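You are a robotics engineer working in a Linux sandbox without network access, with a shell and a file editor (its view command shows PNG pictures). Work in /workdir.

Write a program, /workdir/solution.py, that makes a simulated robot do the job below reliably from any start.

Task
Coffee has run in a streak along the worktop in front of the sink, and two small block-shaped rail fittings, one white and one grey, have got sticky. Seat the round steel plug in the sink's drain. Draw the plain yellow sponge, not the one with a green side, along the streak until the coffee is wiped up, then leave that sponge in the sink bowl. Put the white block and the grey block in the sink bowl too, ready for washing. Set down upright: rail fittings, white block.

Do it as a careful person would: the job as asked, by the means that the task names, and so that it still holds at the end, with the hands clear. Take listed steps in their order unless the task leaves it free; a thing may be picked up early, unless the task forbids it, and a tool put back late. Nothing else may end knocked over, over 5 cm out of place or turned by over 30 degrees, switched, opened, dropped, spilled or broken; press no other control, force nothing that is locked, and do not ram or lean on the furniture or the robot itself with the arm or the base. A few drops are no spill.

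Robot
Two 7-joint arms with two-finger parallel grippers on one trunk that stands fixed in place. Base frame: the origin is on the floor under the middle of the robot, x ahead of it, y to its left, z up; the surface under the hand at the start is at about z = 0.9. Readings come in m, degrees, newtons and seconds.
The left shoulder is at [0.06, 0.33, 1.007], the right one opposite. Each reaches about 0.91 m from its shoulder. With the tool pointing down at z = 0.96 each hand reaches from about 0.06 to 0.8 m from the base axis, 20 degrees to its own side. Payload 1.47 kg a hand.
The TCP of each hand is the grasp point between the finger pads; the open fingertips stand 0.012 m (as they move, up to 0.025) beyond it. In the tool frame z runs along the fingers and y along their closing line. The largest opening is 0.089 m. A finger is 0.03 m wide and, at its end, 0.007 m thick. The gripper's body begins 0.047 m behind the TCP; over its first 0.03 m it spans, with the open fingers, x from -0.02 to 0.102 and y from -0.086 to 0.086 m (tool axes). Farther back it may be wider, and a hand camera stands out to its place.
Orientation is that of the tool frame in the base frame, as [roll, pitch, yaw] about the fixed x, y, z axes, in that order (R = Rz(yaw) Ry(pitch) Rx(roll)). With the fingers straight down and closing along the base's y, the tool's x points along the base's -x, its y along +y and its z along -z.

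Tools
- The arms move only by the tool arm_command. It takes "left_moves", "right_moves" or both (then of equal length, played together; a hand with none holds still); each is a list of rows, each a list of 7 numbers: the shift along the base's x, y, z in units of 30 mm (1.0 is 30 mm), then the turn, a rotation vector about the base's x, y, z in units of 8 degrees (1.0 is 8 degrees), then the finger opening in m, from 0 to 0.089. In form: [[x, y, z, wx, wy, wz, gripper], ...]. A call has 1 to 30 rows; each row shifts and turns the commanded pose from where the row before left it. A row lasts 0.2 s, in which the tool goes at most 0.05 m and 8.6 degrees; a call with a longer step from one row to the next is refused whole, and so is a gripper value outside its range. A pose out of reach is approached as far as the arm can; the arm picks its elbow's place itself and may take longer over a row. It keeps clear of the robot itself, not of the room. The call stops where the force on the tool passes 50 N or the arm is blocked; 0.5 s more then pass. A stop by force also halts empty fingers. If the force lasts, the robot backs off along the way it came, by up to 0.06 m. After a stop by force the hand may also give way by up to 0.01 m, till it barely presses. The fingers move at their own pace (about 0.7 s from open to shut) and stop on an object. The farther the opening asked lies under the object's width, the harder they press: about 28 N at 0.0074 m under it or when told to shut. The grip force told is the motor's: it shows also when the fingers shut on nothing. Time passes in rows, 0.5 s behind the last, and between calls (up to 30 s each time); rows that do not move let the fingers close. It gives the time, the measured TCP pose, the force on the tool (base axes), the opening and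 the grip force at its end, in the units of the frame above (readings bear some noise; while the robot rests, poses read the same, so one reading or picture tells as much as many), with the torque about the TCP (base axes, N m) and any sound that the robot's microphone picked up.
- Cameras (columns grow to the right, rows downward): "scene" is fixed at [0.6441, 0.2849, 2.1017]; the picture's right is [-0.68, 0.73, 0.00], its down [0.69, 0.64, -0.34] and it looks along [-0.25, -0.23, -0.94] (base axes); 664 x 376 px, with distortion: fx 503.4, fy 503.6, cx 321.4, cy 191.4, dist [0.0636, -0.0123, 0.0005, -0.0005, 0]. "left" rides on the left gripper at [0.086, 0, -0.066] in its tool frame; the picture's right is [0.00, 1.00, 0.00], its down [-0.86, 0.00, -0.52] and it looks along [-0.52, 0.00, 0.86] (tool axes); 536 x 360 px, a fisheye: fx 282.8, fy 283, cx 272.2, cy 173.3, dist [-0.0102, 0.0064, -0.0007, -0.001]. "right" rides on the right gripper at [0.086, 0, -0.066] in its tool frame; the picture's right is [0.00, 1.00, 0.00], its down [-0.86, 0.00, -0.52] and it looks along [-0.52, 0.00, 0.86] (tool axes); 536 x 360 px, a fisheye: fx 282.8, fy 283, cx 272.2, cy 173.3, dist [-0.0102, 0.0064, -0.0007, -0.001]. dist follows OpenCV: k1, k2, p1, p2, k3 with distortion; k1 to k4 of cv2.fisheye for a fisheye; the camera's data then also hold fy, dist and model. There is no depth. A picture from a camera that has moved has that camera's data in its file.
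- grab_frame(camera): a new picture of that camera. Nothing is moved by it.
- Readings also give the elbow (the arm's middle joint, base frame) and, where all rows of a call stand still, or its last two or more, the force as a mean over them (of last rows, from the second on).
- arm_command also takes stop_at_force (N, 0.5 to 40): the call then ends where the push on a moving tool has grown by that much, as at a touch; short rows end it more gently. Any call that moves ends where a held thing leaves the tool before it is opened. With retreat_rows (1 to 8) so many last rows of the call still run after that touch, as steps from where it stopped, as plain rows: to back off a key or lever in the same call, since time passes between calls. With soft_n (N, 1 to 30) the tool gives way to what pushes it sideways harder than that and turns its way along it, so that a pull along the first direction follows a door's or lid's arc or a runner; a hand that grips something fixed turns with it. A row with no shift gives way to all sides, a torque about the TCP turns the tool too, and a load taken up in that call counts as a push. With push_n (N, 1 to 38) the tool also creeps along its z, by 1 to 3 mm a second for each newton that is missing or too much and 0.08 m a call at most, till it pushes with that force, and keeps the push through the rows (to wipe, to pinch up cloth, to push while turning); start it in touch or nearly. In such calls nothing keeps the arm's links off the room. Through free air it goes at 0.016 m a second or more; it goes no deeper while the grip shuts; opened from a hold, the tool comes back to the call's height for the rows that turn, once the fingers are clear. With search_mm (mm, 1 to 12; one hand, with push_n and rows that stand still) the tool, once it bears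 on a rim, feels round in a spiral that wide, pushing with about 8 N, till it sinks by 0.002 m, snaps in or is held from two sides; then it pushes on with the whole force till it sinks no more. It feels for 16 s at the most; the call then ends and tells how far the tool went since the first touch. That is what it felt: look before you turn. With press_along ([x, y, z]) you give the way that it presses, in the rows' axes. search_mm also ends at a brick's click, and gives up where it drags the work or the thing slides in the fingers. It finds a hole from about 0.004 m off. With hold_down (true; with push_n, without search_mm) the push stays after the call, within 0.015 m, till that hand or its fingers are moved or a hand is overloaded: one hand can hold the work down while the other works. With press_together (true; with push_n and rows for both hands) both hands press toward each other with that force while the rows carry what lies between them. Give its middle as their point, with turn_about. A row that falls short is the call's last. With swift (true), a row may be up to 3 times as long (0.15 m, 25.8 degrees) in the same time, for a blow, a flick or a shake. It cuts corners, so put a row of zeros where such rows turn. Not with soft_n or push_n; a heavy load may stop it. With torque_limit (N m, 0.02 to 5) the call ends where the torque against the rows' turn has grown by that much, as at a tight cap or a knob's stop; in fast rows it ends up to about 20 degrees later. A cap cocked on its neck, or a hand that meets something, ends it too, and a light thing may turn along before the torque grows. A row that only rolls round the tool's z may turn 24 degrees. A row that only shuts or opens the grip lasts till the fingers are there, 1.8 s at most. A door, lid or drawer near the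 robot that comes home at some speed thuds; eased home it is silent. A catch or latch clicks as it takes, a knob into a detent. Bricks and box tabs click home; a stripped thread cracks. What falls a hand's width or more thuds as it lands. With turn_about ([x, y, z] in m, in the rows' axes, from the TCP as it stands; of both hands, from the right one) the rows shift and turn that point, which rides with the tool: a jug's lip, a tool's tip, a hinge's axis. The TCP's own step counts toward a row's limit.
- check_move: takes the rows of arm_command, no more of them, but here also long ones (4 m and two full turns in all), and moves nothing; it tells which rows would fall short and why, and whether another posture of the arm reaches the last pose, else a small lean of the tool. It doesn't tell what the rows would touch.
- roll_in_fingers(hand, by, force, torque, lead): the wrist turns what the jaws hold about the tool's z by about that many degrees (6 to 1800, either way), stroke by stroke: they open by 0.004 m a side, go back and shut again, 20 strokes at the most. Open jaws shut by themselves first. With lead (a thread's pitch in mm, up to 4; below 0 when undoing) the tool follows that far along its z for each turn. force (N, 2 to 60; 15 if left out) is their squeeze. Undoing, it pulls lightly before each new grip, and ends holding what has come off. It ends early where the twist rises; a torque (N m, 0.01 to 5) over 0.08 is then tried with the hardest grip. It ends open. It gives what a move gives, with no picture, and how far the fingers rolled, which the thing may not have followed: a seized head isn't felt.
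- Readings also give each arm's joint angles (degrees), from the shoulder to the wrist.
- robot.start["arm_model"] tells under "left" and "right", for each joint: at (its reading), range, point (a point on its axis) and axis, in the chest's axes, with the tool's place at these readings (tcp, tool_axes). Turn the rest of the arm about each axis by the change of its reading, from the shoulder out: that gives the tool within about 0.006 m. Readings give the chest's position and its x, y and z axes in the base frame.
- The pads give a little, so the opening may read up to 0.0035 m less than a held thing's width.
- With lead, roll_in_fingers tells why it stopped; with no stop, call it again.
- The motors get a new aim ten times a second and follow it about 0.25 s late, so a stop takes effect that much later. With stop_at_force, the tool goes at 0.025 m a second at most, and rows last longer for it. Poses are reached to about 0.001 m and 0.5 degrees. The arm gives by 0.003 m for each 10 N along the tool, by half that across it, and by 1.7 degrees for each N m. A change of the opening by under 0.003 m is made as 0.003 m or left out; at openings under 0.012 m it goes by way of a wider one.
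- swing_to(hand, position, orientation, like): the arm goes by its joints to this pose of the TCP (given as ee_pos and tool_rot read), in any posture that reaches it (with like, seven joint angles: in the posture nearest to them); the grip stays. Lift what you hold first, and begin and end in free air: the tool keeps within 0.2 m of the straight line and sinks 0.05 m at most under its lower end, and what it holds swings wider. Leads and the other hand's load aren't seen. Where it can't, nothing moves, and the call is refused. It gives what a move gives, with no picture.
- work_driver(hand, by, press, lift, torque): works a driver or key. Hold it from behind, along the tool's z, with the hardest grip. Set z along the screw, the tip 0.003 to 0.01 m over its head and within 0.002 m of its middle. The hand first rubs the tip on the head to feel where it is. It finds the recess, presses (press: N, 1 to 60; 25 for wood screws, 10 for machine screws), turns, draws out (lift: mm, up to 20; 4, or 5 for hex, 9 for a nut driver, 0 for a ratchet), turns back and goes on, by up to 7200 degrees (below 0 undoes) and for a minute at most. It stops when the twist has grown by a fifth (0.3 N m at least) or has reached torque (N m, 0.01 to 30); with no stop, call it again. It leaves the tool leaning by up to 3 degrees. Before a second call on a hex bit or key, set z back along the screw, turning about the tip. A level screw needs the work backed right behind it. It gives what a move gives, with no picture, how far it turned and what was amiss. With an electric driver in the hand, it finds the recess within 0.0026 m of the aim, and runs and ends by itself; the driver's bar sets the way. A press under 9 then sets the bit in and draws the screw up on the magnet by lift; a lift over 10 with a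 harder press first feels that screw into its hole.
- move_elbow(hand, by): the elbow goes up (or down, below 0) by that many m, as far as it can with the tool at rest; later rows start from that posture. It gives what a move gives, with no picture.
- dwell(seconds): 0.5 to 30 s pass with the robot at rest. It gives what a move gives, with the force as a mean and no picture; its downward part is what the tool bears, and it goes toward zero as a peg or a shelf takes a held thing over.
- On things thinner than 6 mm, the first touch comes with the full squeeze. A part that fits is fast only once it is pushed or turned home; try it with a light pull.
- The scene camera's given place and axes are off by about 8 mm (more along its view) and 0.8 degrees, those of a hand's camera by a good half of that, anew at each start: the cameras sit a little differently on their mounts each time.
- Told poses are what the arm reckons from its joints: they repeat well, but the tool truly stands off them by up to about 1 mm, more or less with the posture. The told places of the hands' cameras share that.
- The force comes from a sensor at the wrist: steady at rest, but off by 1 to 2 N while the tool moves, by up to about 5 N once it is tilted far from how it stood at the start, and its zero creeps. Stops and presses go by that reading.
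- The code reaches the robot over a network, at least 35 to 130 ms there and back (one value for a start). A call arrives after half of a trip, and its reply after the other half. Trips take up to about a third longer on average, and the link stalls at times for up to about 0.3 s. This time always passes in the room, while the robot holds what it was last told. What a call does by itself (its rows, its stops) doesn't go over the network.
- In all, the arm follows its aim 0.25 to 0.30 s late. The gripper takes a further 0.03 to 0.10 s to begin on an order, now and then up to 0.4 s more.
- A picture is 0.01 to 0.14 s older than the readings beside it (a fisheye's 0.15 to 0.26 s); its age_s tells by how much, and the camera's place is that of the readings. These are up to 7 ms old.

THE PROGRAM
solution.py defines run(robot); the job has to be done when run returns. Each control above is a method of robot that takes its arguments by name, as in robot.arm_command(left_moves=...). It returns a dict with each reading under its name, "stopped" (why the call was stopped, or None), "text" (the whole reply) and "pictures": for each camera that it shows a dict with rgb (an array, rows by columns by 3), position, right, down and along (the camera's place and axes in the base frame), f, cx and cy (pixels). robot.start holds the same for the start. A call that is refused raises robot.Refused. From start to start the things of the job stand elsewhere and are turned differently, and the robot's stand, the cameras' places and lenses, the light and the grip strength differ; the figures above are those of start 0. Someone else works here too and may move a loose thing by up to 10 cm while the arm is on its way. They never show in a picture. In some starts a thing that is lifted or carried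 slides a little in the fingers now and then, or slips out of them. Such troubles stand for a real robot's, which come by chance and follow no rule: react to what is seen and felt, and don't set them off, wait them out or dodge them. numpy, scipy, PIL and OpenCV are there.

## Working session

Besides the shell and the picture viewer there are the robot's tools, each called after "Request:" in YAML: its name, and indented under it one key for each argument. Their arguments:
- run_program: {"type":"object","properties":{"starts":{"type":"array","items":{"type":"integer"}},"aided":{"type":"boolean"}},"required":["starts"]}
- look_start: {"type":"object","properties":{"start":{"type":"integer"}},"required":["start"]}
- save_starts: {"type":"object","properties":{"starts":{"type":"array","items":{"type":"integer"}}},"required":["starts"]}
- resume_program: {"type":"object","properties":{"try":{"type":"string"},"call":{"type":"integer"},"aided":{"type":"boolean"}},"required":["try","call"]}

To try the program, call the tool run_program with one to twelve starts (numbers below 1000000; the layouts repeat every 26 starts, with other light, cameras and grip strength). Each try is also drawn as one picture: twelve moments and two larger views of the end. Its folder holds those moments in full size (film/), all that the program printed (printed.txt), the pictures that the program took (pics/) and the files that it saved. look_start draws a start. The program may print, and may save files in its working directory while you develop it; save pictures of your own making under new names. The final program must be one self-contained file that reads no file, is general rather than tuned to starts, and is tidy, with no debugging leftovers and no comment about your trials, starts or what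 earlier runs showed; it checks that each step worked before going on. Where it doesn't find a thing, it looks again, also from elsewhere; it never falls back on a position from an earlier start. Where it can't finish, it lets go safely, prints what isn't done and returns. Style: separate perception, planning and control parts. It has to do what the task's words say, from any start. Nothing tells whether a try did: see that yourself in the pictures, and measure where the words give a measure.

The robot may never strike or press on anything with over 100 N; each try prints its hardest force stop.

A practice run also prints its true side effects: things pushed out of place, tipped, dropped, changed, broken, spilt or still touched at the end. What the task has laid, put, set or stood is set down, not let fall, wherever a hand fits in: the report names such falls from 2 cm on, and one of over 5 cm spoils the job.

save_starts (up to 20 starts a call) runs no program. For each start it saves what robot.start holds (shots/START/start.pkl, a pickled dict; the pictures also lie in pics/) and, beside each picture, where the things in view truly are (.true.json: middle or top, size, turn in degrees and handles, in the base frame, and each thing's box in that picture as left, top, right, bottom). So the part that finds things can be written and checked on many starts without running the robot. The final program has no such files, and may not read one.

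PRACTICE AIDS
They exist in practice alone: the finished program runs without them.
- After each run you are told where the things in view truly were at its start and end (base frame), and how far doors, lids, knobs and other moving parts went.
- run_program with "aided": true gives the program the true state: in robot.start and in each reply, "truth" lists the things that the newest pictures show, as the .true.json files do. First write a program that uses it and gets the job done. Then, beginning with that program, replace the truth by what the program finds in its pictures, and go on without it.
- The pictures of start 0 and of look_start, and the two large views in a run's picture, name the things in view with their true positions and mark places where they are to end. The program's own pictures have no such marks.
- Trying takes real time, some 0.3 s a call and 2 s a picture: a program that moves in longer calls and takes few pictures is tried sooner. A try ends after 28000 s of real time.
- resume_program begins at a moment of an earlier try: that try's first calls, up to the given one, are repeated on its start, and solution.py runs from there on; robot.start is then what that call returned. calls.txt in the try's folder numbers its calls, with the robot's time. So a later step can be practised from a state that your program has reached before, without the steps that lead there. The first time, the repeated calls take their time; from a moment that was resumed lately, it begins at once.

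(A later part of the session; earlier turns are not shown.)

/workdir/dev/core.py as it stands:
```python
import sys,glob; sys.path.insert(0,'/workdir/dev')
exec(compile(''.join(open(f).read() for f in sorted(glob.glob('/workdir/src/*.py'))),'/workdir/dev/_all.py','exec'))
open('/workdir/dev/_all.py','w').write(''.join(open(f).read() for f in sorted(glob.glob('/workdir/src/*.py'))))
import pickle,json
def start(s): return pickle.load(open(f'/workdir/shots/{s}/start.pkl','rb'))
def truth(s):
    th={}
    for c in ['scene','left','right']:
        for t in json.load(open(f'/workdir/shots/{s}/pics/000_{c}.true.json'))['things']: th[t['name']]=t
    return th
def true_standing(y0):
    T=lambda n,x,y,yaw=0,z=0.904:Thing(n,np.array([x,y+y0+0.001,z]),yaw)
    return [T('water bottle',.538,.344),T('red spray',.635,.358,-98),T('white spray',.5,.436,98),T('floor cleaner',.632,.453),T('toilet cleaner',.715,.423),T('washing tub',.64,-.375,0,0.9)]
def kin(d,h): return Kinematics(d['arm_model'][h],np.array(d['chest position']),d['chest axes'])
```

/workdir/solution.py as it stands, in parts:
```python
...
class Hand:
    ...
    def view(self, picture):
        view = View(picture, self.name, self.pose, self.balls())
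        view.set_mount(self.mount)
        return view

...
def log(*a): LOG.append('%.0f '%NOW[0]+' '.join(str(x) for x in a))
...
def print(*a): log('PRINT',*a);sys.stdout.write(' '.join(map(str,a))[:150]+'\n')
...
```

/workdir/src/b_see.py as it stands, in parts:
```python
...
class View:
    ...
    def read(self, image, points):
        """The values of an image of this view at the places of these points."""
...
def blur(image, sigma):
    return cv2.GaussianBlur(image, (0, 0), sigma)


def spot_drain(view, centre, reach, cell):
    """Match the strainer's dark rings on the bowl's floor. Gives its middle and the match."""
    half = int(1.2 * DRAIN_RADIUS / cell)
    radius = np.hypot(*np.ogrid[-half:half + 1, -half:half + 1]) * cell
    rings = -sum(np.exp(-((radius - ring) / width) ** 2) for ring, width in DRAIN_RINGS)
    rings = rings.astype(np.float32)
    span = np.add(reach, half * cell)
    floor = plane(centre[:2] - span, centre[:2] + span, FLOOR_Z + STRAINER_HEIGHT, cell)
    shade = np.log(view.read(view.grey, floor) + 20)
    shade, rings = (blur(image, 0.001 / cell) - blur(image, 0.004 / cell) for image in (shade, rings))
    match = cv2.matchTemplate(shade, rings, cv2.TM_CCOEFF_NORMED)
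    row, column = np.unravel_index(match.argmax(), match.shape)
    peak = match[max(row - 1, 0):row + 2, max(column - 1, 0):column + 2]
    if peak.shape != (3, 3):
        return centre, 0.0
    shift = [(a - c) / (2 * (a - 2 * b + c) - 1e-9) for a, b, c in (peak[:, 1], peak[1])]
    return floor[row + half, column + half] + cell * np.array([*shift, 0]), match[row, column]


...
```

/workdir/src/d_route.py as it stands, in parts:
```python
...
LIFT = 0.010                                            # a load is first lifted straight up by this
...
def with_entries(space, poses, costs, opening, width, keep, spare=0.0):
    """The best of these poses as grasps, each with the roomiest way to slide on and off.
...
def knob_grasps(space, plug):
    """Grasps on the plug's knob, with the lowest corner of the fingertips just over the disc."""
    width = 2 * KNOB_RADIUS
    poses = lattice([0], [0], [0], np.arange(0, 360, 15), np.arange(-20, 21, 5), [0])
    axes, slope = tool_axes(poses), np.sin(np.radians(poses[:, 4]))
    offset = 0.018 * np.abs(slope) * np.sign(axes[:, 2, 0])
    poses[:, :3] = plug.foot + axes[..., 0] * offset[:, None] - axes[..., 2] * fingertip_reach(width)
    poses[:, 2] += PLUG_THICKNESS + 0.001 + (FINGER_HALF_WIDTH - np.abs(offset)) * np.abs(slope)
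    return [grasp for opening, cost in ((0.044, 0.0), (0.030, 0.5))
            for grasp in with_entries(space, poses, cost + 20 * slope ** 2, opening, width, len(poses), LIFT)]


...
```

```bash
cd /workdir; python3 - <<'E'
for f in ('b_see','c_plan','d_route','e_control'):
    p=f'src/{f}.py';s=open(p).read();s='\n\n'+s.lstrip('\n');open(p,'w').write(s)
p='src/d_route.py';s=open(p).read()
old='''    return [grasp for opening, cost in ((0.044, 0.0), (0.030, 0.5))
            for grasp in with_entries(space, poses, cost + 20 * slope ** 2, opening, width, len(poses), LIFT)]
'''
new='''    costs = 20 * slope ** 2
    return [grasp for opening, cost in ((0.044, 0.0), (0.030, 0.5))
            for grasp in with_entries(space, poses, cost + costs, opening, width, len(poses), LIFT)]
'''
assert old in s;s=s.replace(old,new);open(p,'w').write(s)
p='src/b_see.py';s=open(p).read()
old='''    shade = np.log(view.read(view.grey, floor) + 20)
    shade, rings = (blur(image, 0.001 / cell) - blur(image, 0.004 / cell) for image in (shade, rings))
    match = cv2.matchTemplate(shade, rings, cv2.TM_CCOEFF_NORMED)
'''
new='''    seen = np.log(view.read(view.grey, floor) + 20)
    seen, rings = (blur(image, 0.001 / cell) - blur(image, 0.004 / cell) for image in (seen, rings))
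    match = cv2.matchTemplate(seen, rings, cv2.TM_CCOEFF_NORMED)
'''
assert old in s;s=s.replace(old,new);open(p,'w').write(s)
E
cat src/*.py > solution.py; python3 -c "
import solution;print('ok')"; rm -rf __pycache__; wc solution.py; awk 'length>108' solution.py | wc -l; grep -n -B3 -A1 "^POSE_SCALE" solution.py; cd dev; OMP_NUM_THREADS=1 python3 t.py 0 | tail -1; md5sum ../solution.py
```

```text
ok
 1553  8646 73855 solution.py
0
774-
775-
776-
777:POSE_SCALE = np.array([1, 1, 1, 0.002, 0.003, 0.003])   # how far a turn moves the hand's parts
778-LEAST_CLEARANCE, ARM_MARGIN = 0.003, 0.005
0 plu c0.5 [0 0 0] sk0 clr[29, 6, 10, 29] 2s | whi c0.6 [14  0  0] sk0 clr[29, 18, 10, 20] 2s | gre c1.8 [148 -20  -4] sk4 clr[19, 15, 8, 20] 6s
b04534c55da22de0fd8dada1d99f1cb2  ../solution.py
```

```bash
cd /workdir; python3 - <<'E'
import glob
for i,p in enumerate(sorted(glob.glob('src/*.py'))):
    s=open(p).read().strip('\n')+'\n'
    open(p,'w').write(('\n\n' if i else '')+s)
E
cat src/*.py > solution.py; python3 - <<'E'
s=open('/workdir/solution.py').read();print('\n\n\n\n' in s, any(l!=l.rstrip() for l in s.split('\n')));compile(s,'s','exec')
E
md5sum solution.py
```

```text
False False
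790da7c17b54c9ef5059339e6d5d205d  solution.py
```

Request:
run_program:
  starts: [260,261]

```text
start 260: the program ran to its end; ended at 330 s after 207 calls; force stops 0; side effects: none; picture: runs/019_start260/film.png
truly, at the start (base frame, m): sink plug middle [0.324, 0.158, 0.912], turned -88.0 degrees; sink drain top [0.485, -0.051, 0.754], turned -90.0 degrees; yellow sponge middle [0.44, -0.34, 0.916]; sink bowl top [0.485, -0.051, 0.754], turned -90.0 degrees; rail bracket middle [0.431, 0.175, 0.926], turned -166.0 degrees; rail end block middle [0.599, 0.169, 0.927], turned 54.0 degrees; lid middle [0.538, 0.294, 1.153], turned -76.0 degrees; ironing water bottle middle [0.538, 0.294, 1.031], turned -76.0 degrees; white edging strip middle [0.288, 0.267, 0.906], turned -75.0 degrees; white edging strip middle [0.335, 0.308, 0.906], turned -66.0 degrees; degreaser spray trigger middle [0.631, 0.277, 1.099], turned to -0.0 degrees (shut 0.0, open 24.0); nail brush middle [0.26, -0.34, 0.917], turned -75.0 degrees; limescale spray middle [0.5, 0.386, 1.036], turned -82.0 degrees; limescale spray trigger middle [0.495, 0.422, 1.129], turned to -0.0 degrees (shut 0.0, open 24.0); sink tap lever middle [0.668, 0.101, 0.992], turned to -0.0 degrees (shut 0.0, open 60.0); white edging strip middle [0.366, 0.371, 0.906], turned -66.0 degrees
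truly, at the end (base frame, m): sink plug middle [0.484, -0.051, 0.762], turned -88.0 degrees; sink drain top [0.485, -0.051, 0.754], turned -90.0 degrees; yellow sponge middle [0.563, -0.111, 0.77]; sink bowl top [0.485, -0.051, 0.754], turned -90.0 degrees; rail bracket middle [0.405, 0.008, 0.776], turned -123.0 degrees; rail end block middle [0.564, 0.008, 0.777], turned 130.0 degrees; lid middle [0.538, 0.294, 1.153], turned -76.0 degrees; sponge middle [0.3, -0.55, 0.916]; nail brush middle [0.26, -0.34, 0.917], turned -75.0 degrees; limescale spray middle [0.5, 0.386, 1.036], turned -82.0 degrees; white edging strip middle [0.366, 0.371, 0.906], turned -66.0 degrees; white edging strip middle [0.335, 0.308, 0.906], turned -66.0 degrees; ironing water bottle middle [0.538, 0.294, 1.031], turned -76.0 degrees; white edging strip middle [0.288, 0.267, 0.906], turned -75.0 degrees; crank washer crank middle [0.64, -0.451, 1.057], turned to 0.0 degrees (shut 0.0, open 360.0); tap aerator middle [0.31, -0.7, 0.908], turned -90.0 degrees
truly, parts that move: degreaser spray trigger turns from 0 (shut) to 24 (open) degrees: -0 at the start, -0 to -0 on the way, -0 at the end; limescale spray trigger turns from 0 (shut) to 24 (open) degrees: -0 at the start, -0 to -0 on the way, -0 at the end; sink tap lever turns from 0 (shut) to 60 (open) degrees: -0 at the start, -0 to -0 on the way, -0 at the end; crank washer crank turns from 0 (shut) to 360 (open) degrees: 0 at the start, 0 to 0 on the way, 0 at the end; ultrasonic bath time button slides from 0 (shut) to 3 (open) mm: -0 at the start, -0 to -0 on the way, -0 at the end; white sink drawer slides from 0 (shut) to 330 (open) mm: 0 at the start, 0 to 0 on the way, 0 at the end

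start 261: the program ran to its end; ended at 324 s after 206 calls; force stops 0; side effects: none; picture: runs/019_start261/film.png
truly, at the start (base frame, m): sink plug middle [0.353, 0.225, 0.912], turned 93.0 degrees; sink drain top [0.485, -0.001, 0.754], turned -90.0 degrees; yellow sponge middle [0.44, -0.29, 0.916]; sink bowl top [0.485, -0.001, 0.754], turned -90.0 degrees; rail bracket middle [0.416, 0.451, 0.926], turned 104.0 degrees; rail end block middle [0.57, 0.248, 0.927], turned 112.0 degrees; lid middle [0.538, 0.344, 1.153], turned -76.0 degrees; nail brush middle [0.26, -0.29, 0.917], turned -75.0 degrees; ironing water bottle middle [0.538, 0.344, 1.031], turned -76.0 degrees; limescale spray trigger middle [0.495, 0.472, 1.129], turned to -0.0 degrees (shut 0.0, open 24.0); degreaser spray trigger middle [0.631, 0.327, 1.099], turned to -0.0 degrees (shut 0.0, open 24.0); white edging strip middle [0.288, 0.317, 0.906], turned -75.0 degrees; white edging strip middle [0.335, 0.358, 0.906], turned -66.0 degrees; limescale spray middle [0.5, 0.436, 1.036], turned -82.0 degrees; white edging strip middle [0.366, 0.421, 0.906], turned -66.0 degrees; sink tap lever middle [0.668, 0.151, 0.992], turned to -0.0 degrees (shut 0.0, open 60.0)
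truly, at the end (base frame, m): sink plug middle [0.485, -0.001, 0.762], turned 94.0 degrees; sink drain top [0.485, -0.001, 0.754], turned -90.0 degrees; yellow sponge middle [0.405, -0.064, 0.77]; sink bowl top [0.485, -0.001, 0.754], turned -90.0 degrees; rail bracket middle [0.585, -0.002, 0.776], turned 105.0 degrees; rail end block middle [0.544, 0.08, 0.777], turned 176.0 degrees; lid middle [0.538, 0.344, 1.153], turned -76.0 degrees; sponge middle [0.3, -0.5, 0.916]; nail brush middle [0.26, -0.29, 0.917], turned -75.0 degrees; limescale spray middle [0.5, 0.436, 1.036], turned -82.0 degrees; white edging strip middle [0.335, 0.358, 0.906], turned -66.0 degrees; white edging strip middle [0.366, 0.421, 0.906], turned -66.0 degrees; ironing water bottle middle [0.538, 0.344, 1.031], turned -76.0 degrees; white edging strip middle [0.288, 0.317, 0.906], turned -75.0 degrees; tap aerator middle [0.31, -0.65, 0.908], turned -90.0 degrees; crank washer crank middle [0.64, -0.401, 1.057], turned to 0.0 degrees (shut 0.0, open 360.0)
truly, parts that move: limescale spray trigger turns from 0 (shut) to 24 (open) degrees: -0 at the start, -0 to -0 on the way, -0 at the end; degreaser spray trigger turns from 0 (shut) to 24 (open) degrees: -0 at the start, -0 to -0 on the way, -0 at the end; sink tap lever turns from 0 (shut) to 60 (open) degrees: -0 at the start, -0 to -0 on the way, -0 at the end; crank washer crank turns from 0 (shut) to 360 (open) degrees: 0 at the start, 0 to 0 on the way, 0 at the end; ultrasonic bath time button slides from 0 (shut) to 3 (open) mm: -0 at the start, -0 to -0 on the way, -0 at the end; ultrasonic bath lid turns from 0 (shut) to 105 (open) degrees: -0 at the start, -0 to -0 on the way, -0 at the end; white sink drawer slides from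 0 (shut) to 330 (open) mm: 0 at the start, 0 to 0 on the way, 0 at the end
```

View /workdir/runs/019_start261/film.png

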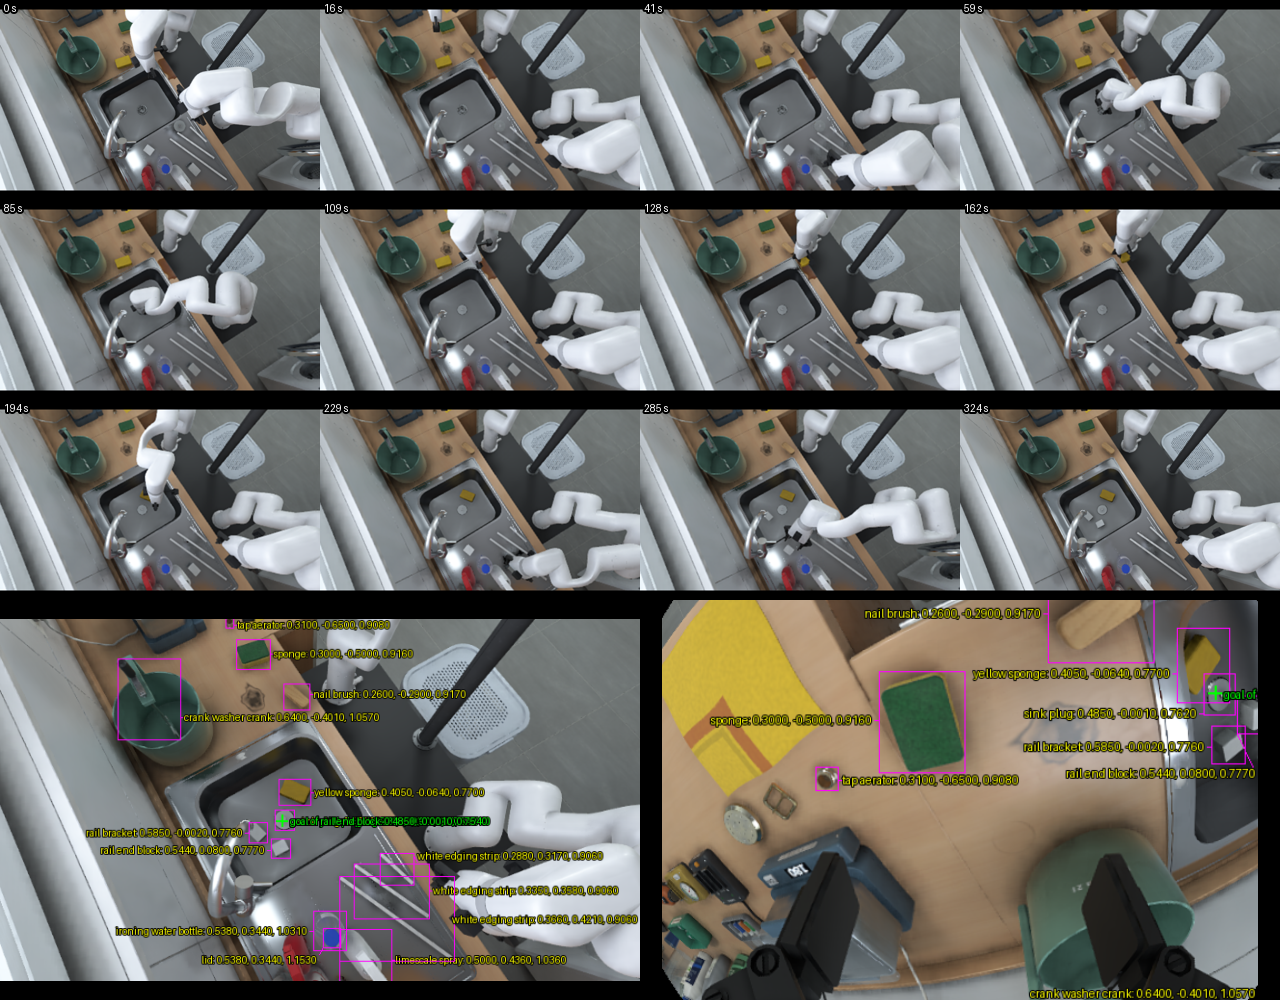

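```bash
cd /workdir; ls runs/019_start261 runs/019_start261/film; ls runs/019_start261/pics | wc -l; ls runs/019_start261/pics | tail -5; cat runs/019_start26*/printed.txt
```

```text
runs/019_start261:
calls.txt
film
film.png
pics
printed.txt
solution.py

runs/019_start261/film:
00_0s.png
01_16s.png
02_41s.png
03_59s.png
04_85s.png
05_109s.png
06_128s.png
07_162s.png
08_194s.png
09_229s.png
10_285s.png
11_324s.png
106
234_left.png
237_left.json
237_left.png
241_left.json
241_left.png
```

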